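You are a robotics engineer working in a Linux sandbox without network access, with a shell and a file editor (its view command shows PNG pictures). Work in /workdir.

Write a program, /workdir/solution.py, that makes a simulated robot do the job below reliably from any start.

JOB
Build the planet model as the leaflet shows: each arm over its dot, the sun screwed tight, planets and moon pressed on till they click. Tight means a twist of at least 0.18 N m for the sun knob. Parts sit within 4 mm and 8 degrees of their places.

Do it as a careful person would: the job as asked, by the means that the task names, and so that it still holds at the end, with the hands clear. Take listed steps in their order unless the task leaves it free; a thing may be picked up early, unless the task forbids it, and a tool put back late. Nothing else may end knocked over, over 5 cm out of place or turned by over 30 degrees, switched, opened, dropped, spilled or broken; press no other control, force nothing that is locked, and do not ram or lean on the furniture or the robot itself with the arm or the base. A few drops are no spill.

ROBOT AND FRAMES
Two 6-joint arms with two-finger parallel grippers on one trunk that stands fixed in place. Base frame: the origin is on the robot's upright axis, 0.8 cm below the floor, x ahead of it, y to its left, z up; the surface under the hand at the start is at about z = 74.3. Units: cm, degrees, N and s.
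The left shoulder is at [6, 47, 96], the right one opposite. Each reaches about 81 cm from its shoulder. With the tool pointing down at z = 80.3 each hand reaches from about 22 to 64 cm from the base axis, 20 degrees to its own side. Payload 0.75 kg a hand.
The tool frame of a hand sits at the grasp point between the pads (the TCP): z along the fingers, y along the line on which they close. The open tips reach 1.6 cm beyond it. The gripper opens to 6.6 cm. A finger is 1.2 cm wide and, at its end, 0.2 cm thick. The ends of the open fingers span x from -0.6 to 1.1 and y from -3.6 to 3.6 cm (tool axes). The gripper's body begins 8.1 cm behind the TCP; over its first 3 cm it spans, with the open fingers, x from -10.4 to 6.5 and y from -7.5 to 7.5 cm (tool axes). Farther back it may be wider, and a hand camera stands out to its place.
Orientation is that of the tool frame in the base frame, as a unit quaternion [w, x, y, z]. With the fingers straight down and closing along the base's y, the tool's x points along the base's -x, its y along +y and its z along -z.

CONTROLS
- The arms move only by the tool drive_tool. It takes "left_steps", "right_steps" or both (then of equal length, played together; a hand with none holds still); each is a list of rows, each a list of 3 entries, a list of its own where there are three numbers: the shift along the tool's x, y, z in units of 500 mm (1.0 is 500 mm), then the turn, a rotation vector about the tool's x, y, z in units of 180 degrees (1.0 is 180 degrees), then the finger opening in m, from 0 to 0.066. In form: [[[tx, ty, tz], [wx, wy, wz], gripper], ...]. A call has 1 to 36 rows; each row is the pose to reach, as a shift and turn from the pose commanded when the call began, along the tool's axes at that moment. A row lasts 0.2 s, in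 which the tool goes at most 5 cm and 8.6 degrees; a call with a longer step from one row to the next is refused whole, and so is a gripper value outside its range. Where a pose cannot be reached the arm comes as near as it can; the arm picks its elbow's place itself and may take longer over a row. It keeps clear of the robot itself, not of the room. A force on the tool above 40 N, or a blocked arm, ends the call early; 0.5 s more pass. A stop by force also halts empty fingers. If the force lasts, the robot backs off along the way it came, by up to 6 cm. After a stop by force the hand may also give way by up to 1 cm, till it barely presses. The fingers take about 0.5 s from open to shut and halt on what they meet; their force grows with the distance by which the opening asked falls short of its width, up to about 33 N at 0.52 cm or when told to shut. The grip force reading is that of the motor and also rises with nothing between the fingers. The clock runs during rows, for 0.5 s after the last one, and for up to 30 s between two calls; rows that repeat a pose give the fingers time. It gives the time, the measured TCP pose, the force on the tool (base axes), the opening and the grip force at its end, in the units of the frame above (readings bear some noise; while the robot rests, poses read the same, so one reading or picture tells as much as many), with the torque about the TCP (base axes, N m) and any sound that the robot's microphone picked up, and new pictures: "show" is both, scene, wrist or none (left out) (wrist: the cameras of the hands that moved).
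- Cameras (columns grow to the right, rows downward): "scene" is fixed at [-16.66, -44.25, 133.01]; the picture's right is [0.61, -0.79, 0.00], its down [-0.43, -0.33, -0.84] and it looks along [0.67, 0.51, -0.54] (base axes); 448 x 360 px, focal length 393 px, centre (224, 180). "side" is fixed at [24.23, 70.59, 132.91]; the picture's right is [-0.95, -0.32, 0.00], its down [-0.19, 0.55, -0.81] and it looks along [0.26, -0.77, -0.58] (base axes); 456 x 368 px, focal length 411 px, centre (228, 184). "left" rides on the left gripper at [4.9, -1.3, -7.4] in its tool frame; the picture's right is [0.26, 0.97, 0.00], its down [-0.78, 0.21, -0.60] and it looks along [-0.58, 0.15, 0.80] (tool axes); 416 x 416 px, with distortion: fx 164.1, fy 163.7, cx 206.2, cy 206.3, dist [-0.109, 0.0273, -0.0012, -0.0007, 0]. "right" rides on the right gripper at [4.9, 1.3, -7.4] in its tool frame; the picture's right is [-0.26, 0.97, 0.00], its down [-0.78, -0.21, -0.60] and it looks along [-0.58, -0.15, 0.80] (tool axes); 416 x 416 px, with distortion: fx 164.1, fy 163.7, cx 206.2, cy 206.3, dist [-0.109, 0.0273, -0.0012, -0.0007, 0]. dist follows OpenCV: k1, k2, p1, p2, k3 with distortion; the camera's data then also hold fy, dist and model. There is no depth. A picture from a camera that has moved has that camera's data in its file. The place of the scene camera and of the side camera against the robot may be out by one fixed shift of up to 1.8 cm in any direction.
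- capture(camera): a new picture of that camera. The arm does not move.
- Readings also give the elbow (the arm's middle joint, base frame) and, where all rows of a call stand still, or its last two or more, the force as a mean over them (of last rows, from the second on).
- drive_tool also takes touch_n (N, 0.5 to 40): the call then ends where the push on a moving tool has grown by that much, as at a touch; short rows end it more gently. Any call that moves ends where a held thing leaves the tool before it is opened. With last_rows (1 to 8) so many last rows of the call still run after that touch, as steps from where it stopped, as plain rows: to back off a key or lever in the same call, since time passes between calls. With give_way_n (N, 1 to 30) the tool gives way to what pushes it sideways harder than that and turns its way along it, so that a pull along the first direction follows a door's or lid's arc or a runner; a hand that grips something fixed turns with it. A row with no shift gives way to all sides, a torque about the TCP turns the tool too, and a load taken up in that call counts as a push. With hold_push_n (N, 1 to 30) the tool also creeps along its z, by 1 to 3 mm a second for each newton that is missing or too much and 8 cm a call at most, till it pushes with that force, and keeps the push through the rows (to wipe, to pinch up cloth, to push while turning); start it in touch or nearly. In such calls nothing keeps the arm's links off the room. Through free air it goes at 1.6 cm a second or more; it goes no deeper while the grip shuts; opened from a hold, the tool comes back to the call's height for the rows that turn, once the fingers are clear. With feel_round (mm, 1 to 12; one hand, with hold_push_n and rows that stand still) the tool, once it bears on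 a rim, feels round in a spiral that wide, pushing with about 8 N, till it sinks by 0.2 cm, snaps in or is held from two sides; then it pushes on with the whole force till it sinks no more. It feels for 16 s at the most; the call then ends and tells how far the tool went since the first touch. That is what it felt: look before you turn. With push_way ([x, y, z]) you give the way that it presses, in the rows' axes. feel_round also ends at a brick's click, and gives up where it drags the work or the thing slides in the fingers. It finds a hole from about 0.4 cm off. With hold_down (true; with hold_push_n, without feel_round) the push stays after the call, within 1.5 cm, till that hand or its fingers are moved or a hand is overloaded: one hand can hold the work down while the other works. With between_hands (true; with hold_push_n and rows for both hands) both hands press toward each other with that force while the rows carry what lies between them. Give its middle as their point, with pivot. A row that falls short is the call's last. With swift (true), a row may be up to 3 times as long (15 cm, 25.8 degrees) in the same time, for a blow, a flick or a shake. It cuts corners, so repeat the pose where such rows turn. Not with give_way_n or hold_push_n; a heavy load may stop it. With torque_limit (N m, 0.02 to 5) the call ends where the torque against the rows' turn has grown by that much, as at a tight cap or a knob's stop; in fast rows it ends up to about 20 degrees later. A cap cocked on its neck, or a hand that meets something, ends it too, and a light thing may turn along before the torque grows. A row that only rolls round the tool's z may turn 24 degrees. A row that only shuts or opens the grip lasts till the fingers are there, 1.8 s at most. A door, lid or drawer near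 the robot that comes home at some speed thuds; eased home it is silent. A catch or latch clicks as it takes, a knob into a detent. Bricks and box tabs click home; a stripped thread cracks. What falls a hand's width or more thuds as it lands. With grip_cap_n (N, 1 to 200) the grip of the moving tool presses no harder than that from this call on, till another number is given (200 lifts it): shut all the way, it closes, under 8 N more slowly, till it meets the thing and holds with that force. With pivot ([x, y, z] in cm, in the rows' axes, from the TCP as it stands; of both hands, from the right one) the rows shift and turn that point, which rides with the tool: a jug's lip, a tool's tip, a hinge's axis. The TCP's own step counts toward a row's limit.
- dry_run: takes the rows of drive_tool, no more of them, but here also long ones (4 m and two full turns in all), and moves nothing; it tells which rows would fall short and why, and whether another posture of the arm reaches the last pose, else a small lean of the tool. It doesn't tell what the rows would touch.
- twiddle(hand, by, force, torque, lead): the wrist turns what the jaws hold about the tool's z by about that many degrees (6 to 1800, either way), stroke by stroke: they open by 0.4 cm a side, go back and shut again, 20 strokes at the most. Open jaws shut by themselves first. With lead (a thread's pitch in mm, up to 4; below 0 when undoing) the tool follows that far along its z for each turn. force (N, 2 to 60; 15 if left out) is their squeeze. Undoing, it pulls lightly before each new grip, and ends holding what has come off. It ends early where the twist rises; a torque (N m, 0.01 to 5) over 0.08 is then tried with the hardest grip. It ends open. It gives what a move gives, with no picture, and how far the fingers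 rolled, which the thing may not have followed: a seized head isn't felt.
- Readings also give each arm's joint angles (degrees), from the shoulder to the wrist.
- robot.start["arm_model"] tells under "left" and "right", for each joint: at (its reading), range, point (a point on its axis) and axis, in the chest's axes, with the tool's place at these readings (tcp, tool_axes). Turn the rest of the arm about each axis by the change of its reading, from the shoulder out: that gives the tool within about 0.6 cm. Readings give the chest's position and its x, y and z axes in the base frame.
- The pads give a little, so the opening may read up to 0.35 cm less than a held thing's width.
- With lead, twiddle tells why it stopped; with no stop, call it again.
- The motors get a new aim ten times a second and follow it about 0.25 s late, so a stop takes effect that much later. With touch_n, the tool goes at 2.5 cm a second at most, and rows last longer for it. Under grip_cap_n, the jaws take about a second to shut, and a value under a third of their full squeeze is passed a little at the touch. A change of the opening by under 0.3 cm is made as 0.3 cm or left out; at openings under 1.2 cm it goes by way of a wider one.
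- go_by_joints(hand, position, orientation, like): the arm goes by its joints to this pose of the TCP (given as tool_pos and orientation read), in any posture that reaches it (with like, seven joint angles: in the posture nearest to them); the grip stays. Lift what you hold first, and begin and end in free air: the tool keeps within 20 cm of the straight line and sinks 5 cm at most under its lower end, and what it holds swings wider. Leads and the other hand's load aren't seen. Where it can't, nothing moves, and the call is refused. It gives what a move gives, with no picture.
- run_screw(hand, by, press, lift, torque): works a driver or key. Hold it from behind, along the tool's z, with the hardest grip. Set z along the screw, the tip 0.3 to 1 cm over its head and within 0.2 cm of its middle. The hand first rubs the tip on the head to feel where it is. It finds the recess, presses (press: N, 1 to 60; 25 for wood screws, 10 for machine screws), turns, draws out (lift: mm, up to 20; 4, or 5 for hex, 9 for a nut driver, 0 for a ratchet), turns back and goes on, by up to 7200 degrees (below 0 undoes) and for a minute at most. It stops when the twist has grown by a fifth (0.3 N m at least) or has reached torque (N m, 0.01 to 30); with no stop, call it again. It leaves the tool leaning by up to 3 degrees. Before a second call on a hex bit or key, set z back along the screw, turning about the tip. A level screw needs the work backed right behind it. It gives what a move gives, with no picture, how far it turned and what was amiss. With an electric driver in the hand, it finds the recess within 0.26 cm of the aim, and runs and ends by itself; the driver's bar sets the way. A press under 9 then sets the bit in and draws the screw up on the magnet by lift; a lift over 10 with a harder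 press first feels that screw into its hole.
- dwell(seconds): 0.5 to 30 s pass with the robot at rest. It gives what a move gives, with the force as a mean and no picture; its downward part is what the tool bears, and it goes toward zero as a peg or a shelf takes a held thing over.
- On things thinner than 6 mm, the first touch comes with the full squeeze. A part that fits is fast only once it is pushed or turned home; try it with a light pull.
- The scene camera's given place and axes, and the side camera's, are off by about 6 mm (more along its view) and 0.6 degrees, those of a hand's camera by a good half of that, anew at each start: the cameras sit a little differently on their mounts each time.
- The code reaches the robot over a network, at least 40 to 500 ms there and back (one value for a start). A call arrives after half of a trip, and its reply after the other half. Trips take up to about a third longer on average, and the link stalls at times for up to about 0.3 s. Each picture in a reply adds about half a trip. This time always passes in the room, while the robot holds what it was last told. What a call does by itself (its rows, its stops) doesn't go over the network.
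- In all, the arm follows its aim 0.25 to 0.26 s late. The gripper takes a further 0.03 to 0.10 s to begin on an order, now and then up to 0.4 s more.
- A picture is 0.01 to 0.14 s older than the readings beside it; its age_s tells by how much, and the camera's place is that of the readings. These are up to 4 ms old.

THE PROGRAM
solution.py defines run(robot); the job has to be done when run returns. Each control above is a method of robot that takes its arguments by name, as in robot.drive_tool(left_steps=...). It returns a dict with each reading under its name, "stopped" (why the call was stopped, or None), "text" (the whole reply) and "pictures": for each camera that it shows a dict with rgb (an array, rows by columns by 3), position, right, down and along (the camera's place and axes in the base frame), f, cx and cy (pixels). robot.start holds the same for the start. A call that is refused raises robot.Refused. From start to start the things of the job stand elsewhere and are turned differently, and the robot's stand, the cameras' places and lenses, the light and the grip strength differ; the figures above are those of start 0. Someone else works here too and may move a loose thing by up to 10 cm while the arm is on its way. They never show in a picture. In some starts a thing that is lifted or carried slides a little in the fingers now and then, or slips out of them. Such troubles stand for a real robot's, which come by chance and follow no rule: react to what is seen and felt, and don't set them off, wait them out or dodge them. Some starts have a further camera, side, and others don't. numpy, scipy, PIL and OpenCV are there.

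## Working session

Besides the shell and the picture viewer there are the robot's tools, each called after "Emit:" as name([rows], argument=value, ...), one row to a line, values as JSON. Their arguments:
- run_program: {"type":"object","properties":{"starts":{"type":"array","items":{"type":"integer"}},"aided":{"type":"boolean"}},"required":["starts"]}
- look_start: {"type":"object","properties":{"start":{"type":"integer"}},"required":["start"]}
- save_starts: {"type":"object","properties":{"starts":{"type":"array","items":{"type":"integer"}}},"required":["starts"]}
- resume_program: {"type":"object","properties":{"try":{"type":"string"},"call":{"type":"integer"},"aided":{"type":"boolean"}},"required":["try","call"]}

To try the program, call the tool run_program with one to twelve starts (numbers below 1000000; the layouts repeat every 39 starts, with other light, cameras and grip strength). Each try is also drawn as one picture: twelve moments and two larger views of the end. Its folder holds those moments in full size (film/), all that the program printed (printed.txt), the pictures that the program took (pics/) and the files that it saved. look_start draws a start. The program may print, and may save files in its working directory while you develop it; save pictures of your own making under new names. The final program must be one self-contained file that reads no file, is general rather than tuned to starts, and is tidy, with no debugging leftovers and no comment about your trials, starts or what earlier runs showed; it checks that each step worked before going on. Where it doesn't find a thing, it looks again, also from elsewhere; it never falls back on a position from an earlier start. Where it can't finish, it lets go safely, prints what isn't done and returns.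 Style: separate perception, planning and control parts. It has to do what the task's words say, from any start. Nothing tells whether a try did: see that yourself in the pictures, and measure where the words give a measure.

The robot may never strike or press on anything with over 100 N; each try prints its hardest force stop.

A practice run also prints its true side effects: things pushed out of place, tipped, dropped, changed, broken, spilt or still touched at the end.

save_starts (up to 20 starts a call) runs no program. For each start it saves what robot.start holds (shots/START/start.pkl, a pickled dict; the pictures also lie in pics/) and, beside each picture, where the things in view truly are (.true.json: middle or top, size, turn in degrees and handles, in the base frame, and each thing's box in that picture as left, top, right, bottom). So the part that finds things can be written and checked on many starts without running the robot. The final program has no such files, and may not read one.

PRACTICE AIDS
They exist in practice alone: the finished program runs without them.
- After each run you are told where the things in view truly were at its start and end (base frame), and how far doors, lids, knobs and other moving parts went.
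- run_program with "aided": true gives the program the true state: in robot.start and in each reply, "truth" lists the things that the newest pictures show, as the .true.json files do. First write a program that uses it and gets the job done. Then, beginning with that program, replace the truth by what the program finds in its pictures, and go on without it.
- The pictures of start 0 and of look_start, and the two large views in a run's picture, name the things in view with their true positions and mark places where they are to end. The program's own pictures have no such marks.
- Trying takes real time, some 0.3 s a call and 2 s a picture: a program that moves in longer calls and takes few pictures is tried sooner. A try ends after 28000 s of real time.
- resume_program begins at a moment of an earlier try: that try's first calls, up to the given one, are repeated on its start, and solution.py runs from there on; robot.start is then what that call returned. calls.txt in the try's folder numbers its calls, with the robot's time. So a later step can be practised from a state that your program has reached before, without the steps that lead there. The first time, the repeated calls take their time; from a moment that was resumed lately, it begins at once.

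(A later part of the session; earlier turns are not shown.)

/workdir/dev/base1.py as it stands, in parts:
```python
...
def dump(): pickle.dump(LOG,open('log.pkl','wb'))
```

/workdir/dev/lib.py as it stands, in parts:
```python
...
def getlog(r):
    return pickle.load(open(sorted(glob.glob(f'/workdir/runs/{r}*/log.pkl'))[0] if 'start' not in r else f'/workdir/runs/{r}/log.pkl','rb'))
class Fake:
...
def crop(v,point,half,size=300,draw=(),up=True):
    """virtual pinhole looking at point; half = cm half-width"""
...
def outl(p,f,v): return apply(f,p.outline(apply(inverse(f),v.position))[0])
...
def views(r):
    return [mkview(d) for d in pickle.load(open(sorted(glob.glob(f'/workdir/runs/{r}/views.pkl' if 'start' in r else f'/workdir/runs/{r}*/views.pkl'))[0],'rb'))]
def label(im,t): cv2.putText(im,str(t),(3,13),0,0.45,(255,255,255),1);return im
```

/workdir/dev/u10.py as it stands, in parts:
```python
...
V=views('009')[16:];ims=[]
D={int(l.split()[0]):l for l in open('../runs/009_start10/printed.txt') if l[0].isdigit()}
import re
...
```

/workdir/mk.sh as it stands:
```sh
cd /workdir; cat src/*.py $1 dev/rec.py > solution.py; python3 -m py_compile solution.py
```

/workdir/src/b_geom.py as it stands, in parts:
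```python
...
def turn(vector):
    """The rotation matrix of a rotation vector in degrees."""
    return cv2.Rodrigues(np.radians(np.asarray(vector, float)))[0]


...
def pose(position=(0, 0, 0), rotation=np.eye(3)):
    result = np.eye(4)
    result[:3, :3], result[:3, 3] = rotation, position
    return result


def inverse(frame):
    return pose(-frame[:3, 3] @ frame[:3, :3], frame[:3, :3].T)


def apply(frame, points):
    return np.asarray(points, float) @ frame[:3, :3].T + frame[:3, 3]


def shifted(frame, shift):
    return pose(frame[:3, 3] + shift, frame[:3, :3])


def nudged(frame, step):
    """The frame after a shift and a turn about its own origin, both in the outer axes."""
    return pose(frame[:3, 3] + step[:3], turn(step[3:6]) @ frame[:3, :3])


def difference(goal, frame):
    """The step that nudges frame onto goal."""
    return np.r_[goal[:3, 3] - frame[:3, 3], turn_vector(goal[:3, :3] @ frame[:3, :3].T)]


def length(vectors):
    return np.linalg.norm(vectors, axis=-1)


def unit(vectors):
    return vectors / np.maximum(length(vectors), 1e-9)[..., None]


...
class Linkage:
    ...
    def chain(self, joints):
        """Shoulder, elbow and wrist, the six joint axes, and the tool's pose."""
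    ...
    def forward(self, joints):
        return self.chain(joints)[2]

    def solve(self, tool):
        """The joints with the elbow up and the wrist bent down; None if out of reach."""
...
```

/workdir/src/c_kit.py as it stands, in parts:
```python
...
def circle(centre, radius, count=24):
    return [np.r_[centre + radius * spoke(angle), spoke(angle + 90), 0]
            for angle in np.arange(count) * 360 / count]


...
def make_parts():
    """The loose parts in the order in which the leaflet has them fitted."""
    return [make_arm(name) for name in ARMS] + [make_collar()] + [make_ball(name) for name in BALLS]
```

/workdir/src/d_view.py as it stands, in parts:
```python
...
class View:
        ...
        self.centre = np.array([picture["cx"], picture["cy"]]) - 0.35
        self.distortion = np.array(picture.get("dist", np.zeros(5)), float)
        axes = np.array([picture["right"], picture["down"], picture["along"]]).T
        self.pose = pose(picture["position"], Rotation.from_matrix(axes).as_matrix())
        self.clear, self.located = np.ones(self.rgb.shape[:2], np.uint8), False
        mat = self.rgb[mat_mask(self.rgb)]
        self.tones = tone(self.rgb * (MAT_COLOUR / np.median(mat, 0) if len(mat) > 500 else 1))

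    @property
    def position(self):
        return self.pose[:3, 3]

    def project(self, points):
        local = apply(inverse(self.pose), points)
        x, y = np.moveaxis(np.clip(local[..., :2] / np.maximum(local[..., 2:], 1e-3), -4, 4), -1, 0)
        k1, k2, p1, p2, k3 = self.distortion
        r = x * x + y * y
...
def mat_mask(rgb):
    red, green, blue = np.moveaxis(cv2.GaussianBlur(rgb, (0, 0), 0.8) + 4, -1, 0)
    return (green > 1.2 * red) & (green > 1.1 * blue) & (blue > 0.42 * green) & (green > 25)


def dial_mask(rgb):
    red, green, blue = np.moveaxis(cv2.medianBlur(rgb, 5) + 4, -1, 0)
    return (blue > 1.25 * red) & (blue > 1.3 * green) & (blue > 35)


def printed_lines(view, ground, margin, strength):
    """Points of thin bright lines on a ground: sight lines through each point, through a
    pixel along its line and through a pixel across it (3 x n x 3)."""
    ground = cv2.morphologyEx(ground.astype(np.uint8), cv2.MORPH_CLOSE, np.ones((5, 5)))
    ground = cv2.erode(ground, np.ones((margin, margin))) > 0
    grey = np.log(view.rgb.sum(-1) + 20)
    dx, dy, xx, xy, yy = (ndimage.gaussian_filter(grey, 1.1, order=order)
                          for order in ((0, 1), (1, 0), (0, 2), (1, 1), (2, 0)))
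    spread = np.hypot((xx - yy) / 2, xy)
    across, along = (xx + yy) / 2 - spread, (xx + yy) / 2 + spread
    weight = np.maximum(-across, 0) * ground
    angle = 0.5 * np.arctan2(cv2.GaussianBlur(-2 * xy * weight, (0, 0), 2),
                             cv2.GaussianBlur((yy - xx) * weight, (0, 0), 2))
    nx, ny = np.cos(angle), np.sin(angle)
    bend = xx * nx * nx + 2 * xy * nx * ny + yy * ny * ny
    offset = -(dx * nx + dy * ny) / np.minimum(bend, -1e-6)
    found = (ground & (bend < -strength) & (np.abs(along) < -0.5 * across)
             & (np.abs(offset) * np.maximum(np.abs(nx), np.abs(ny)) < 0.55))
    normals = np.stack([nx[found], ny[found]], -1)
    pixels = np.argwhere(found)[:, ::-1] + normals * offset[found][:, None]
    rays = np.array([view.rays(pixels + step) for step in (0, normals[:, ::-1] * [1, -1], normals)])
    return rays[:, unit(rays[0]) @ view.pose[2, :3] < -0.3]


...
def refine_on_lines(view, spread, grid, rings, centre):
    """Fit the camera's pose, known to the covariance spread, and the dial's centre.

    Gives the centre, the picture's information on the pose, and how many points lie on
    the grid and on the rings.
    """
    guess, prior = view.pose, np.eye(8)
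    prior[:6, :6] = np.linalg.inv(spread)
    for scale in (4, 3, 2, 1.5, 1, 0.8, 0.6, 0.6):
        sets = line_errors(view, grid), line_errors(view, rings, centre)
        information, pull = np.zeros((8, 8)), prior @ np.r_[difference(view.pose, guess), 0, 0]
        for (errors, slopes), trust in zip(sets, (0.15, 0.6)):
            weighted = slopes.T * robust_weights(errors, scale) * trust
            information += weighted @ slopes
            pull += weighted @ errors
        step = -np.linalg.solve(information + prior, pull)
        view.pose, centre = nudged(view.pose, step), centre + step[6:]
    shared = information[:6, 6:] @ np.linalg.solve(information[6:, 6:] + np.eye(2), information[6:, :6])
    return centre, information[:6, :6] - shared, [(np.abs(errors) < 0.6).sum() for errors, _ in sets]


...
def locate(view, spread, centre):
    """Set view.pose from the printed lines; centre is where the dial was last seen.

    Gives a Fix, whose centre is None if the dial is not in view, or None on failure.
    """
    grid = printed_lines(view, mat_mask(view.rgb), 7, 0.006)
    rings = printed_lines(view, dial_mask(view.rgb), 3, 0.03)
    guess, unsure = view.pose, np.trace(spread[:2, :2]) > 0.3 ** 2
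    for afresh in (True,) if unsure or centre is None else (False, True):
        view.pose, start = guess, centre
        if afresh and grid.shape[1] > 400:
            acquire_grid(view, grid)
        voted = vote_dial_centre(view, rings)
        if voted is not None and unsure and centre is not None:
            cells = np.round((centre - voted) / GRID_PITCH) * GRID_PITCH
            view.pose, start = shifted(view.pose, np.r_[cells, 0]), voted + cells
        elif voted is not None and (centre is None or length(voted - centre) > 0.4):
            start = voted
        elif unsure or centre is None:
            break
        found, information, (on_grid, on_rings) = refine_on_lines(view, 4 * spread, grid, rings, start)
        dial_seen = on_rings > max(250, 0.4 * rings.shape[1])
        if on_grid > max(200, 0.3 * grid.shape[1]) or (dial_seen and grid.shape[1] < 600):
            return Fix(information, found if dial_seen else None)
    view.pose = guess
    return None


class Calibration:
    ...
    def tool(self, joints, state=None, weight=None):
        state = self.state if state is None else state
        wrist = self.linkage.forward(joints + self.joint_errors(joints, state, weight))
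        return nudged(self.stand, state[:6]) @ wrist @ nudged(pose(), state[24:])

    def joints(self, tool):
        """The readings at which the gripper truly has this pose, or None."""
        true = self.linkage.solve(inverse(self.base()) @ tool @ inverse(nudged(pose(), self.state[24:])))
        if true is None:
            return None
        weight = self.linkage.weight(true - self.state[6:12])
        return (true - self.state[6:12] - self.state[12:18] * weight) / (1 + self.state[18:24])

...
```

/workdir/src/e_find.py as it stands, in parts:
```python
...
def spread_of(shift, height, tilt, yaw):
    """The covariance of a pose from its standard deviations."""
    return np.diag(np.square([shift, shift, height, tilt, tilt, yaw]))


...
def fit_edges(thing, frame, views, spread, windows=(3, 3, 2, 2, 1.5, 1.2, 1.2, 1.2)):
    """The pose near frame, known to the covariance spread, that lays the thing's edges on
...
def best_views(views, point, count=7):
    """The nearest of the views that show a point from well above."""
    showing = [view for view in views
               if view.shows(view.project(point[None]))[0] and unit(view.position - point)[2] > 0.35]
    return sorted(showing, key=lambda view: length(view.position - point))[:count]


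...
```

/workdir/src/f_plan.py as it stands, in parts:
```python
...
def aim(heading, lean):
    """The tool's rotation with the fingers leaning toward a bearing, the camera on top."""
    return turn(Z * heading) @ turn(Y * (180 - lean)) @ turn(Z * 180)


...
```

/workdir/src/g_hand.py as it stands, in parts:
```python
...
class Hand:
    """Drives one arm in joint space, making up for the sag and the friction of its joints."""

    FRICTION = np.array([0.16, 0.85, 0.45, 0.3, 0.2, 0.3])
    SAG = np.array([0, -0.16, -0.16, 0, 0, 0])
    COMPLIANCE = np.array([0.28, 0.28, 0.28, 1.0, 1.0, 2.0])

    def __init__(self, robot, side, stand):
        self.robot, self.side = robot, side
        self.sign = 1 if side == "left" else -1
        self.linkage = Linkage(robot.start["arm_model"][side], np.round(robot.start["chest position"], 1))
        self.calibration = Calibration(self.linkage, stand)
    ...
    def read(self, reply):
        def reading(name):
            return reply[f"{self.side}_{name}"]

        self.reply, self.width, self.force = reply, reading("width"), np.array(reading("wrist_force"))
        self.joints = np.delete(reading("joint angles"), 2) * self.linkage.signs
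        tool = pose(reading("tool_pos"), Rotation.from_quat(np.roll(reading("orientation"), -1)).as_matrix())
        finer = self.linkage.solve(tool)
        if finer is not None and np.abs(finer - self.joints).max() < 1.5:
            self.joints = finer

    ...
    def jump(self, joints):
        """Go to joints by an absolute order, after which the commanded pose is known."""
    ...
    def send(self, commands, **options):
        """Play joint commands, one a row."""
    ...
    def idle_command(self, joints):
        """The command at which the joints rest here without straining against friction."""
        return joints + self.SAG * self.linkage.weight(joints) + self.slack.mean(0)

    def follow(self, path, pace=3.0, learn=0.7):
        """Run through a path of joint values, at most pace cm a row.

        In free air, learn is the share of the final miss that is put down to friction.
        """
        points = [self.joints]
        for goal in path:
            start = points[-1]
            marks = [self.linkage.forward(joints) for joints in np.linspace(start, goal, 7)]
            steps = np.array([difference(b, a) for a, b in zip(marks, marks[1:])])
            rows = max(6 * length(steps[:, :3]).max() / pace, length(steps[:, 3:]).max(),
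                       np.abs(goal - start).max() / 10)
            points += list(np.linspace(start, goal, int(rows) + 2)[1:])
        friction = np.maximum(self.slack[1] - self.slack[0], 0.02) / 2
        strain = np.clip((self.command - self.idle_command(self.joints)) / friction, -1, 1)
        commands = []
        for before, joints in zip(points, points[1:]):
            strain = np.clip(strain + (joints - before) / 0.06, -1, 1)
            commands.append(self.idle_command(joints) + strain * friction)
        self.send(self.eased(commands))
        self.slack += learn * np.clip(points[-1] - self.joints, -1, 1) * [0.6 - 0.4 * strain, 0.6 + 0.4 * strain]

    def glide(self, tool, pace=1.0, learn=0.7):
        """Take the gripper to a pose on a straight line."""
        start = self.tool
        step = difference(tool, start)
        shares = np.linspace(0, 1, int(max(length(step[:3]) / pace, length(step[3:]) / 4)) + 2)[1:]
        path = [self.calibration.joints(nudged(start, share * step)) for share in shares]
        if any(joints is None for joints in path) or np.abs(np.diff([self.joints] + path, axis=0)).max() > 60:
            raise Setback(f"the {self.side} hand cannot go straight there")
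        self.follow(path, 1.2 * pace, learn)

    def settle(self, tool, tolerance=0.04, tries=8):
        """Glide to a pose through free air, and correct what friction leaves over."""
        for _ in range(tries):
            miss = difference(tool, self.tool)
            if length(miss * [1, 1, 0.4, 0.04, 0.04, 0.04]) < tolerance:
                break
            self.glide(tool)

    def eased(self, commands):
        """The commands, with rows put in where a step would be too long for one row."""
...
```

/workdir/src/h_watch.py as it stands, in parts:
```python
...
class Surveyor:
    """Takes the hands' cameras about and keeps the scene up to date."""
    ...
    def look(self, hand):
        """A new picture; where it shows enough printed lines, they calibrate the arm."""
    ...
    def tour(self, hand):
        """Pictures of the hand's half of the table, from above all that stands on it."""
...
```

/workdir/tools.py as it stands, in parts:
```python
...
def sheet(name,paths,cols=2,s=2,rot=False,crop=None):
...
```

View /workdir/tmp/a.png

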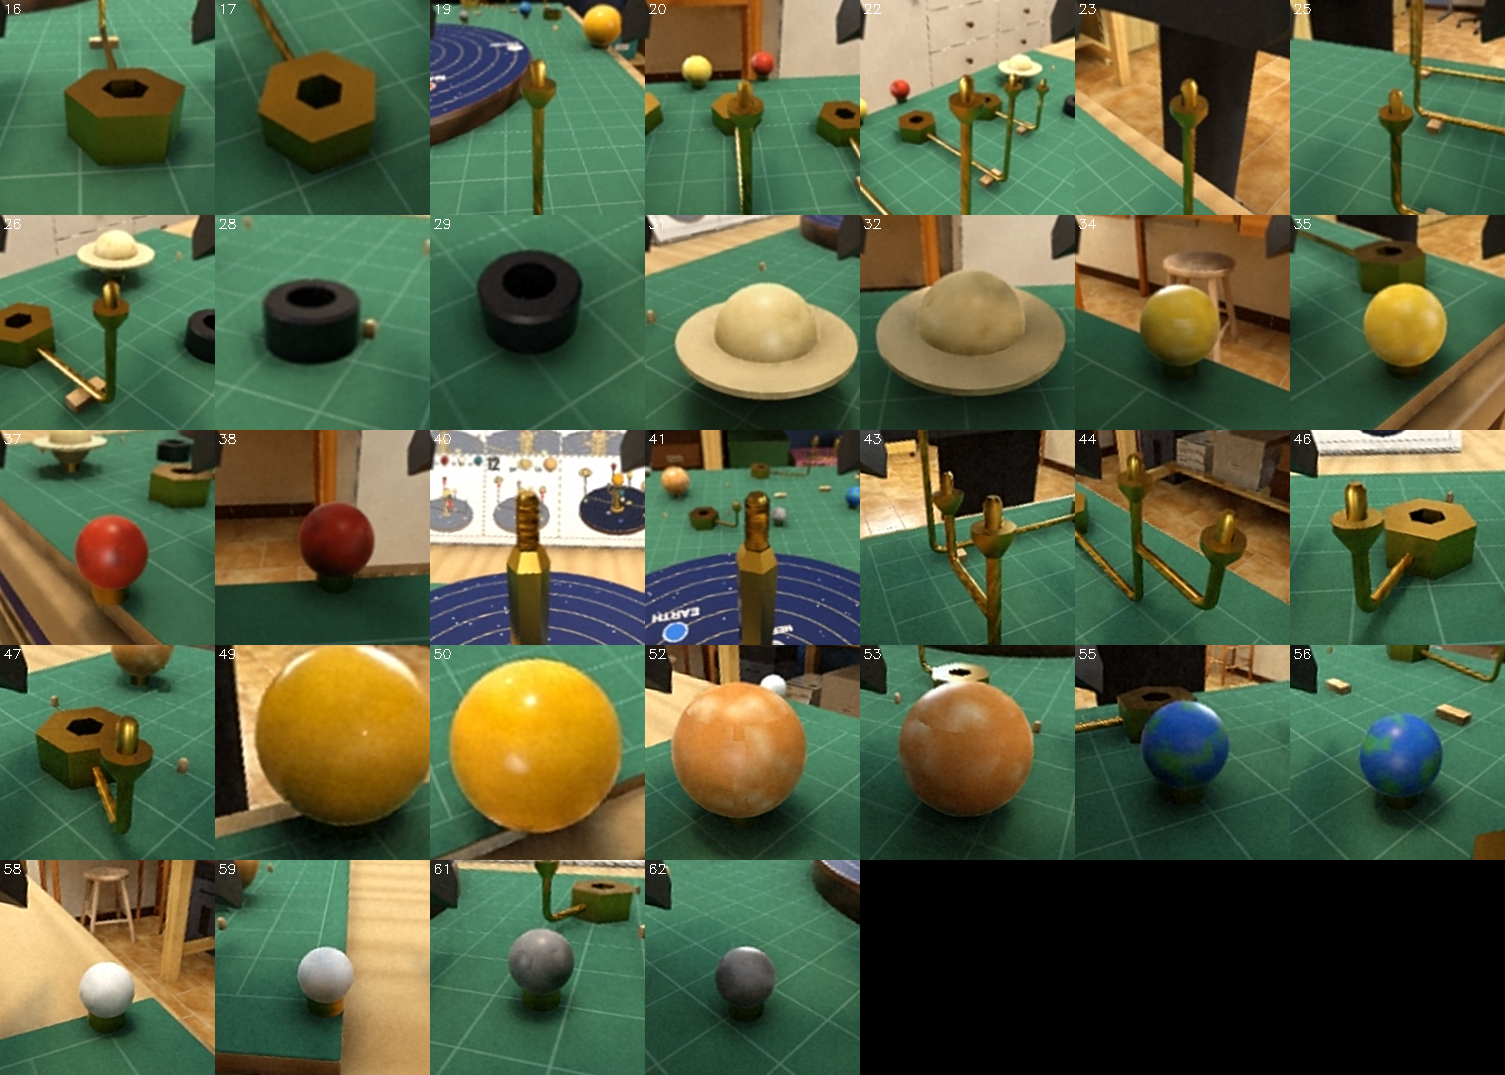

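```bash
cd /workdir/dev && cat > u11.py <<'EOF'
from lib import *
log=getlog('009');np.set_printoptions(precision=2,suppress=True,linewidth=200,sign=' ',floatmode='fixed')
def track(log,side):
    h=Hand(Fake(log),side,pose());C=None
    for i,(n,k,r) in enumerate(log):
        if isinstance(r,str): continue
        if n=='go_by_joints' and k['hand']==side: C=pose(k['position'],Rotation.from_quat(np.roll(k['orientation'],-1)).as_matrix());h.read(r)
        if n=='drive_tool' and f'{side}_steps' in k:
            row=k[f'{side}_steps'][-1];c0=h.linkage.solve(C);q0=h.joints;C=C@pose(np.array(row[0])*50,turn(np.array(row[1])*180));h.read(r)
            yield i,len(k[f'{side}_steps']),h.linkage.solve(C)-c0,h.joints-q0,h.linkage.solve(C)-h.joints
n=0
for i,rows,dc,dq,e in track(log,'left'):
    if np.abs(dq).max()<2 and 55<i:
        print(i,rows,dc,dq,e);n+=1
        if n>24: break
EOF
python3 u11.py
```

```text
56 1 [-0.02  1.58 -0.05  0.43  0.26 -0.38] [ 0.01  0.23 -0.03  0.18 -0.15 -0.02] [-0.05 -0.14 -1.03  0.35  0.43 -0.15]
57 1 [-0.06 -0.97 -0.03  0.14  0.18 -0.17] [-0.00  0.24 -0.31  0.56  0.66 -0.56] [-0.11 -1.36 -0.75 -0.07 -0.06  0.25]
58 1 [-0.05 -0.73  0.70 -0.33 -0.39  0.37] [-0.02 -0.28  0.05  0.03 -0.28  0.13] [-0.14 -1.80 -0.10 -0.42 -0.16  0.49]
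66 1 [-0.03  1.67  0.15 -0.30  0.00 -0.19] [-0.15  0.47  0.07 -0.35  0.24 -0.71] [-0.09 -0.24  0.06  0.15 -0.05  0.27]
67 1 [ 0.50 -1.59  0.07  0.39 -0.10  0.57] [ 0.02 -0.47  0.18  0.63 -0.12  0.47] [ 0.39 -1.35 -0.05 -0.08 -0.03  0.37]
68 1 [ 0.06  1.41 -0.61 -0.58 -0.05 -0.11] [ 0.18  0.35 -0.07 -0.65 -0.09  0.20] [ 0.28 -0.30 -0.58 -0.01  0.01  0.06]
69 1 [-0.41 -1.31 -0.08  0.39 -0.02 -0.24] [-0.00 -0.12  0.04  0.45 -0.12 -0.36] [-0.13 -1.48 -0.70 -0.07  0.11  0.18]
70 1 [-0.13 -0.04 -0.14 -0.19  0.07  0.22] [ 0.05 -0.12  0.03 -0.43 -0.04  0.39] [-0.31 -1.40 -0.88  0.17  0.22  0.01]
78 1 [ 0.03  0.05 -1.10 -0.24  0.13  0.18] [-0.02  0.26 -0.16 -0.22  0.12  0.21] [ 0.28 -0.35 -1.13 -0.23  0.17  0.49]
79 1 [ 0.05 -1.51  0.50 -0.08  0.00  0.04] [ 0.05 -0.05  0.01 -0.32 -0.07  0.52] [ 0.28 -1.80 -0.64  0.01  0.24  0.01]
80 1 [ 0.01 -0.09  0.40  0.39  0.05 -0.56] [ 0.10 -0.01 -0.05  0.20  0.25 -0.31] [ 0.20 -1.88 -0.20  0.21  0.04 -0.25]
81 1 [-0.32 -0.08  0.21  0.01 -0.13 -0.11] [ 0.03 -0.16  0.03 -0.06  0.03  0.06] [-0.15 -1.80 -0.02  0.28 -0.12 -0.43]
82 1 [-0.17  0.57  0.04  0.05 -0.13 -0.16] [-0.04  0.03 -0.06  0.51 -0.08 -0.55] [-0.28 -1.27  0.08 -0.18 -0.17 -0.03]
89 1 [-0.07  0.05 -1.53  0.05  0.35 -0.16] [-0.03  0.18 -0.84 -0.05  0.41 -0.06] [-0.15 -0.56 -1.00  0.15  0.05 -0.26]
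90 1 [-0.03 -1.40  1.27  0.08 -0.03 -0.11] [-0.07 -0.00  0.34  0.29 -0.11 -0.41] [-0.11 -1.95 -0.07 -0.05  0.12  0.03]
91 1 [ 0.12 -0.15  0.04 -0.88  0.06  1.04] [-0.06  0.03  0.02 -0.68  0.50  0.66] [ 0.08 -2.13 -0.05 -0.25 -0.32  0.42]
92 1 [ 0.29 -0.09  0.03  0.83 -0.22 -0.93] [ 0.10 -0.18  0.14  0.58 -0.41 -0.54] [ 0.27 -2.04 -0.16 -0.01 -0.13  0.03]
93 1 [-0.05  0.59 -0.99 -0.35 -0.00  0.66] [-0.06  0.03 -0.21 -0.14 -0.13  0.04] [ 0.28 -1.49 -0.95 -0.23  0.01  0.65]
101 1 [ 0.10 -1.72  0.26 -0.11 -0.11  0.30] [ 0.03 -0.14  0.26 -0.18 -0.30  0.49] [ 0.32 -2.21  0.19 -0.32 -0.11  0.37]
102 1 [ 0.08 -0.09  0.08  0.15  0.04 -0.26] [ 0.03 -0.12  0.15  0.00 -0.03 -0.13] [ 0.36 -2.18  0.12 -0.18 -0.04  0.24]
103 1 [ 0.05 -0.01 -0.40  0.13  0.03  0.25] [ 0.15 -0.25  0.06 -0.02 -0.30  0.33] [ 0.27 -1.94 -0.35 -0.03  0.28  0.16]
104 1 [-0.29  1.64 -0.90  0.24  0.19 -0.47] [-0.01  0.13 -0.28  0.17  0.36 -0.05] [-0.01 -0.43 -0.97  0.04  0.11 -0.26]
105 1 [-0.17  0.08  1.25 -0.48  0.00 -0.15] [-0.02  0.09  0.47 -0.39 -0.06 -0.09] [-0.17 -0.44 -0.18 -0.05  0.18 -0.32]
113 1 [ 0.54 -1.60 -0.57 -0.37  0.14  0.61] [ 0.21 -0.34 -0.03 -0.68  0.18  0.98] [ 0.33 -1.67 -0.53  0.16  0.04  0.04]
114 1 [-0.17 -0.03 -0.30  0.19 -0.12 -0.13] [-0.03 -0.16 -0.11  0.06 -0.19 -0.22] [ 0.18 -1.53 -0.72  0.28  0.12  0.12]
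```

```bash
cd /workdir && cat > dev/x_fine.py <<'EOF'

def run(robot):
    S=Surveyor(robot);h=S.hands[0]
    for x in S.hands: x.jump(x.home)
    S.TOUR=S.TOUR[:2];S.tour(h)
    T=pose(S.scene.dial.pose[:3,3]+[-3,4,16],aim(-30,32));q=h.calibration.joints(T)
    h.follow([np.r_[h.home[:5],q[5]],h.calibration.joints(shifted(T,Z*5))]);h.glide(T);v=S.look(h)
    def step(dq,rows,pic=True,**k):
        nonlocal v
        q0=h.joints;j0=np.delete(h.reply['left_joint angles'],2)*h.linkage.signs;t0=h.calibration.tool(q0)
        h.send([h.command+dq]*rows,**k);r=difference(h.tool,t0)[:3]*10;s=''
        if pic: w=S.look(h);s=difference(w.pose@inverse(h.mount),v.pose@inverse(h.mount))[:3]*10;v=w
        print(rows,k,h.joints-q0,np.delete(h.reply['left_joint angles'],2)*h.linkage.signs-j0,r,s)
    d=np.array([1.,0,0,0,0,0])
    step(d*.6,1)
    for i in range(7): step(d*.03,1)
    for i in range(7): step(d*.03,4)
    for i in range(5): step(d*.004,1)
    for i in range(6): step(d*.2,1)
    for i in range(6): step(d*.03,1,touch_n=40)
EOF
sh mk.sh dev/x_fine.py
```

```text
(no output)
```

Emit:
run_program(starts=[10], aided=true)

```text
start 10: the program ran to its end; ended at 76 s after 75 calls; force stops 0; side effects: none; picture: runs/010_start10/film.png
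truly, at the start (base frame, cm): star dial middle [51.4, 5.3, 80.3], turned 2.0 degrees; saturn arm middle [36.3, 28.8, 78.9], turned -96.0 degrees; jupiter arm middle [31.0, -18.6, 78.3], turned -96.0 degrees; mars arm middle [42.4, 29.2, 77.7], turned -96.0 degrees; earth arm middle [39.3, -25.8, 76.7], turned 170.0 degrees; venus arm middle [48.3, 28.7, 76.4], turned -96.0 degrees; mercury arm middle [51.2, -14.2, 75.7], turned 145.0 degrees; spacer collar middle [53.6, 24.5, 74.6], turned -120.0 degrees; saturn ball middle [56.1, 31.7, 75.4], turned -20.0 degrees; jupiter ball middle [55.2, -22.3, 75.7], turned 176.0 degrees; mars ball middle [45.6, 38.1, 75.0], turned -176.0 degrees; earth ball middle [35.6, -15.3, 75.2], turned 55.0 degrees; moon ball middle [59.6, -30.0, 74.8], turned -112.0 degrees; venus ball middle [40.7, 37.8, 75.1], turned -110.0 degrees; mercury ball middle [44.9, -13.3, 74.9], turned 32.0 degrees; sun knob middle [29.9, 1.3, 76.1], turned 89.0 degrees
truly, at the end (base frame, cm): star dial middle [51.4, 5.3, 80.3], turned 2.0 degrees; saturn arm middle [36.3, 28.8, 78.9], turned -96.0 degrees; jupiter arm middle [31.0, -18.6, 78.3], turned -96.0 degrees; mars arm middle [42.4, 29.2, 77.7], turned -96.0 degrees; earth arm middle [39.3, -25.8, 76.7], turned 170.0 degrees; venus arm middle [48.3, 28.7, 76.4], turned -96.0 degrees; mercury arm middle [51.2, -14.2, 75.7], turned 145.0 degrees; spacer collar middle [53.6, 24.5, 74.6], turned -120.0 degrees; saturn ball middle [56.1, 31.7, 75.4], turned -20.0 degrees; jupiter ball middle [55.2, -22.3, 75.7], turned 176.0 degrees; mars ball middle [45.6, 38.1, 75.0], turned -176.0 degrees; earth ball middle [35.6, -15.3, 75.2], turned 55.0 degrees; moon ball middle [59.6, -30.0, 74.8],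 turned -112.0 degrees; venus ball middle [40.7, 37.8, 75.1], turned -110.0 degrees; mercury ball middle [44.9, -13.3, 74.9], turned 32.0 degrees; sun knob middle [29.9, 1.3, 76.1], turned 89.0 degrees
```

```bash
cd /workdir && cat > pr.sh <<'EOF'
cd /workdir; n=$(ls runs | tail -1 | cut -c1-3); for d in runs/${n}_*$1; do echo "== $d"; grep -v '^\s*$' $d/printed.txt; done
EOF
sh pr.sh; head -8 runs/010*/calls.txt | cut -c1-150
```

```text
== runs/010_start10
1 {} [ 0.05 -0.05  0.19 -0.09 -0.33  0.12] [ 0.   0.   0.   0.  -0.1  0. ] [ 0.11  0.13 -0.19] [ 0.29  0.57 -0.09]
1 {} [-0.01 -0.01  0.01  0.3  -0.01 -0.26] [ 0.   0.   0.   0.3  0.  -0.2] [0.26 0.34 0.09] [-0.03  0.   -0.01]
1 {} [-0.01  0.09 -0.03  0.16  0.09 -0.23] [0.  0.1 0.  0.  0.1 0. ] [-0.03  0.29 -0.81] [-0.22  0.22 -0.86]
1 {} [-0.01  0.05 -0.15  0.    0.25  0.12] [0. 0. 0. 0. 0. 0.] [-0.01 -0.02 -0.  ] [ 0.09 -0.12  0.05]
1 {} [0. 0. 0. 0. 0. 0.] [0. 0. 0. 0. 0. 0.] [0. 0. 0.] [0.01 0.   0.01]
1 {} [0. 0. 0. 0. 0. 0.] [0. 0. 0. 0. 0. 0.] [0. 0. 0.] [-0.02  0.03 -0.01]
1 {} [0. 0. 0. 0. 0. 0.] [0. 0. 0. 0. 0. 0.] [0. 0. 0.] [ 0.02  0.02 -0.02]
1 {} [ 0.13 -0.05  0.09 -0.1   0.07 -0.06] [ 0.1  0.   0.  -0.1  0.2  0. ] [ 0.16  1.32 -0.2 ] [ 0.19  1.38 -0.33]
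4 {} [ 0.07 -0.01  0.04 -0.06 -0.04  0.11] [ 0.1  0.   0.  -0.1  0.   0. ] [ 0.25  0.53 -0.1 ] [ 0.36  0.52 -0.07]
4 {} [0. 0. 0. 0. 0. 0.] [0. 0. 0. 0. 0. 0.] [0. 0. 0.] [ 0.    0.03 -0.01]
4 {} [0. 0. 0. 0. 0. 0.] [0. 0. 0. 0. 0. 0.] [0. 0. 0.] [ 0.01 -0.02  0.  ]
4 {} [ 0.11  0.02  0.04 -0.21 -0.13  0.13] [0.1 0.  0.  0.  0.  0. ] [ 0.47  0.47 -0.29] [ 0.4   0.66 -0.07]
4 {} [0. 0. 0. 0. 0. 0.] [0. 0. 0. 0. 0. 0.] [0. 0. 0.] [ 0.02 -0.03  0.03]
4 {} [ 0.08  0.05 -0.04 -0.01  0.   -0.06] [ 0.1  0.1  0.  -0.1 -0.1  0. ] [ 0.54  0.57 -0.3 ] [ 0.59  0.54 -0.45]
4 {} [ 0.06  0.   -0.    0.06 -0.02 -0.21] [ 0.1  0.   0.  -0.1  0.   0. ] [ 0.44  0.57 -0.  ] [ 0.3   0.49 -0.02]
1 {} [0. 0. 0. 0. 0. 0.] [0. 0. 0. 0. 0. 0.] [0. 0. 0.] [-0.01  0.03  0.  ]
1 {} [0. 0. 0. 0. 0. 0.] [0. 0. 0. 0. 0. 0.] [0. 0. 0.] [ 0.04 -0.01  0.  ]
1 {} [0. 0. 0. 0. 0. 0.] [0. 0. 0. 0. 0. 0.] [0. 0. 0.] [-0.02  0.   -0.01]
1 {} [0. 0. 0. 0. 0. 0.] [0. 0. 0. 0. 0. 0.] [0. 0. 0.] [ 0. -0.  0.]
1 {} [0. 0. 0. 0. 0. 0.] [0. 0. 0. 0. 0. 0.] [0. 0. 0.] [ 0.01  0.03 -0.01]
1 {} [ 0.22  0.09  0.01 -0.28 -0.    0.37] [ 0.2  0.   0.  -0.2  0.   0.2] [ 0.75  1.49 -0.99] [ 0.95  1.55 -0.89]
1 {} [ 0.22  0.02 -0.09 -0.14  0.19  0.34] [ 0.2  0.   0.  -0.2  0.   0.4] [1.01 1.71 0.01] [1.04 1.48 0.01]
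1 {} [ 0.08  0.   -0.03  0.28 -0.28 -0.25] [ 0.   0.   0.   0.6 -0.3 -0.5] [1.47 0.41 0.7 ] [1.43 0.67 0.53]
1 {} [ 0.31  0.    0.06  0.12 -0.18 -0.39] [ 0.4  0.   0.  -0.3 -0.1  0.1] [ 1.94  2.58 -0.1 ] [1.74 2.37 0.09]
1 {} [ 0.05 -0.03  0.05  0.01  0.4   0.04] [ 0.   0.   0.   0.2  0.5 -0.2] [-0.78  1.38 -0.72] [-0.8   1.44 -0.85]
1 {} [ 0.26 -0.01  0.03 -0.13 -0.05  0.12] [ 0.3  0.   0.  -0.1  0.   0. ] [1.3  1.97 0.01] [ 1.26  2.   -0.02]
1 {'touch_n': 40} [ 0.03  0.05 -0.14  0.09  0.27 -0.16] [ 0.   0.   0.  -0.1  0.   0.1] [ 0.23  0.52 -0.01] [0.41 0.39 0.05]
1 {'touch_n': 40} [ 0.06  0.01 -0.03 -0.3  -0.04  0.38] [0. 0. 0. 0. 0. 0.] [ 0.22 -0.08  0.12] [ 0.14  0.16 -0.04]
1 {'touch_n': 40} [ 0.08 -0.    0.01 -0.07 -0.01  0.13] [0.1 0.  0.  0.  0.  0.2] [0.34 0.54 0.  ] [ 0.35  0.6  -0.  ]
1 {'touch_n': 40} [0. 0. 0. 0. 0. 0.] [ 0.   0.   0.  -0.1  0.   0. ] [0. 0. 0.] [ 0.01 -0.03 -0.01]
1 {'touch_n': 40} [ 0.06 -0.04  0.14 -0.03 -0.1   0.07] [ 0.1  0.   0.  -0.1  0.   0.1] [-0.06  0.6  -0.3 ] [ 0.15  0.52 -0.07]
1 {'touch_n': 40} [-0.01 -0.02  0.01  0.62 -0.08 -0.56] [ 0.   0.   0.   0.5 -0.1 -0.4] [0.8  0.72 0.38] [0.82 0.58 0.31]
real 69 cpu 4 views 35
1 1.7 s go_by_joints
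2 3.2 s go_by_joints
3 7.0 s drive_tool
4 7.3 s capture
5 11.0 s drive_tool
6 11.3 s capture
7 14.7 s drive_tool
8 22.6 s drive_tool
```

```bash
cd /workdir && cat > dev/ed.py <<'EOF'
def sub(f,*pairs):
    p='/workdir/src/'+f if '/' not in f else f;s=open(p).read()
    for a,b in zip(pairs[::2],pairs[1::2]):
        assert s.count(a)==1,(s.count(a),a)
        s=s.replace(a,b)
    open(p,'w').write(s)
def cut(f,a,b,new):
    p='/workdir/src/'+f if '/' not in f else f;s=open(p).read();assert s.count(a)==1,(s.count(a),a)
    i=s.index(a);j=len(s) if b is None else s.index(b,i+1);open(p,'w').write(s[:i]+new+s[j:])
EOF
cd dev && python3 - <<'EOF'
from ed import *
cut('g_hand.py','        self.joints = np.delete(reading','    @property','''        rounded = np.delete(reading("joint angles"), 2) * self.linkage.signs
        pivots, axes, tool = self.linkage.chain(rounded)
        slopes = np.radians(np.cross(axes, tool[:3, 3] - pivots))
        miss = reading("tool_pos") - tool[:3, 3]
        self.joints = rounded + slopes @ np.linalg.solve(slopes.T @ slopes + 0.12 * np.eye(3), miss)

''')
cut('g_hand.py','        friction = np.maximum','    def glide','''        friction, rest, commands = np.maximum(self.slack[1] - self.slack[0], 0.02) / 2, self.joints, []
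        for joints in points[1:]:
            ways = np.sign(joints - rest) * (np.abs(joints - rest) > self.LEAST_STEP)
            rest = np.where(ways, joints, rest)
            commands.append(self.idle_command(rest) + ways * friction)
        self.send(self.eased(commands))
        self.slack += learn * np.clip(rest - self.joints, -0.7, 0.7) * [ways < 0, ways > 0]

''')
sub('g_hand.py','FRICTION = np.array([0.16, 0.85, 0.45, 0.3, 0.2, 0.3])','FRICTION = np.array([0.2, 0.7, 0.45, 0.15, 0.12, 0.25])\n    LEAST_STEP = np.array([0.035, 0.06, 0.08, 0.12, 0.1, 0.3])',
'pace=3.0, learn=0.7','pace=3.0, learn=0.25','pace=1.0, learn=0.7','pace=1.0, learn=0.25','tolerance=0.04, tries=8','tolerance=0.07, tries=6')
sub('d_view.py','''    Gives the centre, the picture's information on the pose, and how many points lie on
    the grid and on the rings.''','''    Gives the centre, the picture's information on the pose, and how many more points lie
    on the grid, and on the rings, than just beside them.''',
'''    return centre, information[:6, :6] - shared, [(np.abs(errors) < 0.6).sum() for errors, _ in sets]''',
'''    hits = [np.histogram(np.abs(errors), [0, 0.8, 1.6, 5])[0] @ [1, 0, -1] for errors, _ in sets]
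    return centre, information[:6, :6] - shared, hits''')
EOF
cat > u12.py <<'EOF'
from lib import *
log=getlog('009');h=Hand(Fake(log),'left',pose());M=[]
for n,k,r in log:
    if 'left_tool_pos' in r and 'left_steps' in k: M.append(r['left_tool_pos']-h.linkage.forward(np.delete(r['left_joint angles'],2)*h.linkage.signs)[:3,3])
print(np.mean(M,0),np.std(M,0))
for v in views('009')[10:]:
    g=v.pose;grid = printed_lines(v, mat_mask(v.rgb), 7, 0.006);rings = printed_lines(v, dial_mask(v.rgb), 3, 0.03);c=v.poses['star dial'][:2,3]
    f,I,n=refine_on_lines(v,spread_of(.2,.2,.6,.6),grid,rings,c);d=difference(v.pose,g)
    v.pose=nudged(g,[.7,-.6,.3,2,1,3]);n2=refine_on_lines(v,spread_of(.2,.2,.6,.6),grid,rings,c)[2]
    if not v.located or v.index%4==0: print(v.index,v.located,grid.shape[1],rings.shape[1],np.array(n),np.array(n2),'%.1f'%length(difference(v.pose,g)[:3]),d,np.sqrt(np.diag(np.linalg.inv(I+1e-6*np.eye(6))))[:3])
EOF
python3 u12.py
```

```text
[ 0. -0. -0.] [0.02 0.02 0.02]
12 True 4778 1037 [2587  825] [2546 -257] 0.4 [ 0.03 -0.01  0.    0.02  0.06  0.01] [0.08 0.05 0.03]
16 False 5442 0 [1450    0] [-234    0] 0.9 [ 0.1   0.18  0.03  0.26 -0.1   0.41] [0.02 0.01 0.02]
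17 False 6958 0 [1918    0] [-1228     0] 0.6 [ 0.11  0.05  0.07  0.17 -0.25  0.37] [0.02 0.01 0.02]
20 True 4800 0 [2312    0] [2297    0] 0.1 [-0.    0.    0.   -0.01 -0.   -0.  ] [0.02 0.03 0.02]
24 True 5171 302 [3445  277] [3447  277] 0.1 [-0.01 -0.   -0.    0.01 -0.03  0.  ] [0.05 0.02 0.01]
28 True 5570 199 [2070  192] [393 191] 0.4 [ 0.    0.    0.   -0.01  0.01 -0.  ] [0.01 0.02 0.02]
32 True 5997 0 [1757    0] [1756    0] 0.0 [-0.   -0.   -0.    0.03 -0.    0.  ] [0.02 0.01 0.02]
34 False 3379 0 [548   0] [-8  0] 0.7 [ 0.08 -0.05  0.03 -0.05 -0.23 -0.02] [0.04 0.07 0.04]
36 True 4104 44 [2257   42] [996  20] 0.8 [ 0.    0.   -0.   -0.02  0.01 -0.  ] [0.03 0.03 0.02]
38 False 5479 0 [561   0] [216   0] 0.9 [ 0.04  0.01 -0.    0.   -0.01 -0.17] [0.04 0.2  0.12]
40 True 1410 1615 [1002 1425] [ 954 1423] 1.6 [ 0.    0.    0.   -0.    0.   -0.01] [0.03 0.06 0.02]
43 False 6018 7 [1471    0] [-796    0] 0.7 [-0.12 -0.05 -0.04 -0.58  0.29  0.18] [0.03 0.02 0.03]
44 False 6700 0 [1531    0] [-448    0] 0.9 [-0.08 -0.23 -0.11 -0.16  0.16  0.16] [0.02 0.04 0.03]
45 False 7443 9 [2032    0] [-1595     0] 0.6 [-0.13 -0.1  -0.09 -0.39  0.11  0.15] [0.03 0.05 0.02]
46 False 7655 36 [1685   32] [721  32] 0.9 [-0.07 -0.08  0.02  0.09  0.24  0.27] [0.01 0.02 0.02]
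47 False 9191 0 [2177    0] [-53   0] 0.9 [-0.08 -0.08  0.02 -0.01  0.05  0.19] [0.01 0.01 0.01]
48 True 10854 192 [4365  161] [-207  161] 0.1 [-0. -0.  0.  0. -0. -0.] [0.01 0.01 0.01]
52 False 7049 0 [1315    0] [-664    0] 0.9 [ 0.01 -0.02 -0.03  0.15 -0.3   0.04] [0.02 0.02 0.02]
53 False 7990 0 [1909    0] [-1068     0] 0.8 [ 0.05  0.   -0.09 -0.16  0.2   0.04] [0.01 0.02 0.01]
55 False 8641 22 [1735    0] [-811    0] 0.9 [-0.01  0.06 -0.09 -0.09  0.03 -0.01] [0.01 0.01 0.01]
56 True 7501 10 [1969    0] [-139    0] 0.8 [-0. -0. -0. -0. -0.  0.] [0.01 0.01 0.01]
58 False 3541 0 [224   0] [-110    0] 0.8 [ 0.1  -0.01  0.07 -0.07 -0.12 -0.01] [0.1  0.16 0.11]
59 False 2917 0 [553   0] [-120    0] 1.0 [ 0.06 -0.04  0.   -0.16  0.01  0.11] [0.05 0.05 0.06]
60 True 3854 287 [1644   90] [-443   43] 0.6 [ 0.    0.01  0.01 -0.04  0.01  0.01] [0.03 0.04 0.04]
61 False 8753 0 [1766    0] [718   0] 0.6 [ 0.15 -0.06  0.07  0.19 -0.06 -0.18] [0.01 0.02 0.01]
62 False 9021 129 [2100   74] [-507   40] 0.5 [ 0.06 -0.06  0.02 -0.08  0.07  0.05] [0.01 0.02 0.01]
```

```bash
cd /workdir/dev && python3 - <<'EOF'
from ed import *
sub('g_hand.py','0.12 * np.eye(3)','0.06 * np.eye(3)')
sub('d_view.py','''    normals = np.stack([nx[found], ny[found]], -1)''','''    found &= bend <= np.sort(bend[found])[:4000].max(initial=-np.inf)
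    normals = np.stack([nx[found], ny[found]], -1)''',
'for scale in (4, 3, 2, 1.5, 1, 0.8, 0.6, 0.6):','for scale in (6, 5, 4, 4, 3, 2, 1.5, 1, 1, 0.8):',
'''        dial_seen = on_rings > max(250, 0.4 * rings.shape[1])
        if on_grid > max(200, 0.3 * grid.shape[1]) or''','''        dial_seen = on_rings > max(250, 0.3 * rings.shape[1])
        if on_grid > max(200, 0.2 * grid.shape[1]) or''')
EOF
cat > u13.py <<'EOF'
from lib import *
import lib
V=views('009');D={int(l.split()[0]):l for l in open('../runs/009_start10/printed.txt') if l[0].isdigit()}
c=np.median([v.poses['star dial'][:2,3] for v in V],0)
for v in V[16:]: v.located=locate(v,spread_of(.12,.12,.3,.3),c) is not None
print([v.index for v in V if not v.located])
pickle.dump([dict(v.__dict__,rgb=v.rgb.astype(np.uint8),tones=0) for v in V],open('../runs/009_start10/views.pkl','wb'))
P=V[-1].poses
def ortho(v,f,z0,z1,half,s=90):
    # vertical plane through the axis, facing the camera, with 0.5 cm ticks
    o=f[:3,3];r=unit(np.cross(o-v.position,Z));xs=np.arange(-half,half,1/s);zs=np.arange(z1,z0,-1/s)
    G=o*[1,1,0]+xs[None,:,None]*r+zs[:,None,None]*Z
    im=(cv2.remap(v.rgb,v.project(G).astype(np.float32),None,cv2.INTER_CUBIC).clip(0,255)/255)**.7*255;im=im.astype(np.uint8)
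    for z in np.arange(np.ceil(z0*2)/2,z1,.5):
        y=int((z1-z)*s);cv2.putText(im,'%.1f'%z,(0,y+4),0,.35,(255,255,255))
        for x in np.arange(-2,2.1,.5): cv2.circle(im,(int((x+half)*s),y),1,(255,0,255),-1)
    return label(im,'      %d e%.0f'%(v.index,np.degrees(np.arcsin(unit(v.position-G.mean((0,1)))[2]))))
parts={str(p):p for p in make_parts()}
def vs(n): return [v for v in V[16:] if n in D[v.index] and v.located]
ims=[ortho(V[i],pose(np.r_[c,0]),9.4,13.2,1.2) for i in(40,41)]
f=fit_edges(parts['saturn arm'],P['saturn arm'],vs('saturn arm')+best_views(V[:16],P['saturn arm'][:3,3]),spread_of(.2,.2,3,3));print(f[:3,3],f[2,:3]*57)
ims+=[ortho(V[i],f@pose([11.6,0,9]),7,10.8,1.0) for i in(22,23)]
f=fit_edges(parts['earth arm'],P['earth arm'],vs('earth arm')+best_views(V[:16],P['earth arm'][:3,3]),spread_of(.2,.2,3,3));print(f[:3,3],f[2,:3]*57)
for n,i in(('venus ball',34),('moon ball',58),('saturn ball',25)):
    g=fit_edges(parts[n],P[n],vs(n),spread_of(.3,.3,.01,.01));print(n,g[2,3]);ims.append(ortho(V[i],g,-.6,3.2,1.2))
sheet('a',ims,7,1)
sheet('b',[crop(V[i],apply(f,[7.5,0,3]),4,400,[outl(parts['earth arm'],f,V[i])]) for i in (43,44,45)],3,1)
EOF
python3 u13.py
```

```text
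[34, 38, 58, 59]
[-15.18  33.03   0.63] [-0.83  0.06 56.99]
[ -1.39 -26.59   0.73] [-6.97  0.29 56.57]
venus ball 1.4468314035925298
moon ball 1.1028111407900212
saturn ball 1.6890757066416893
```

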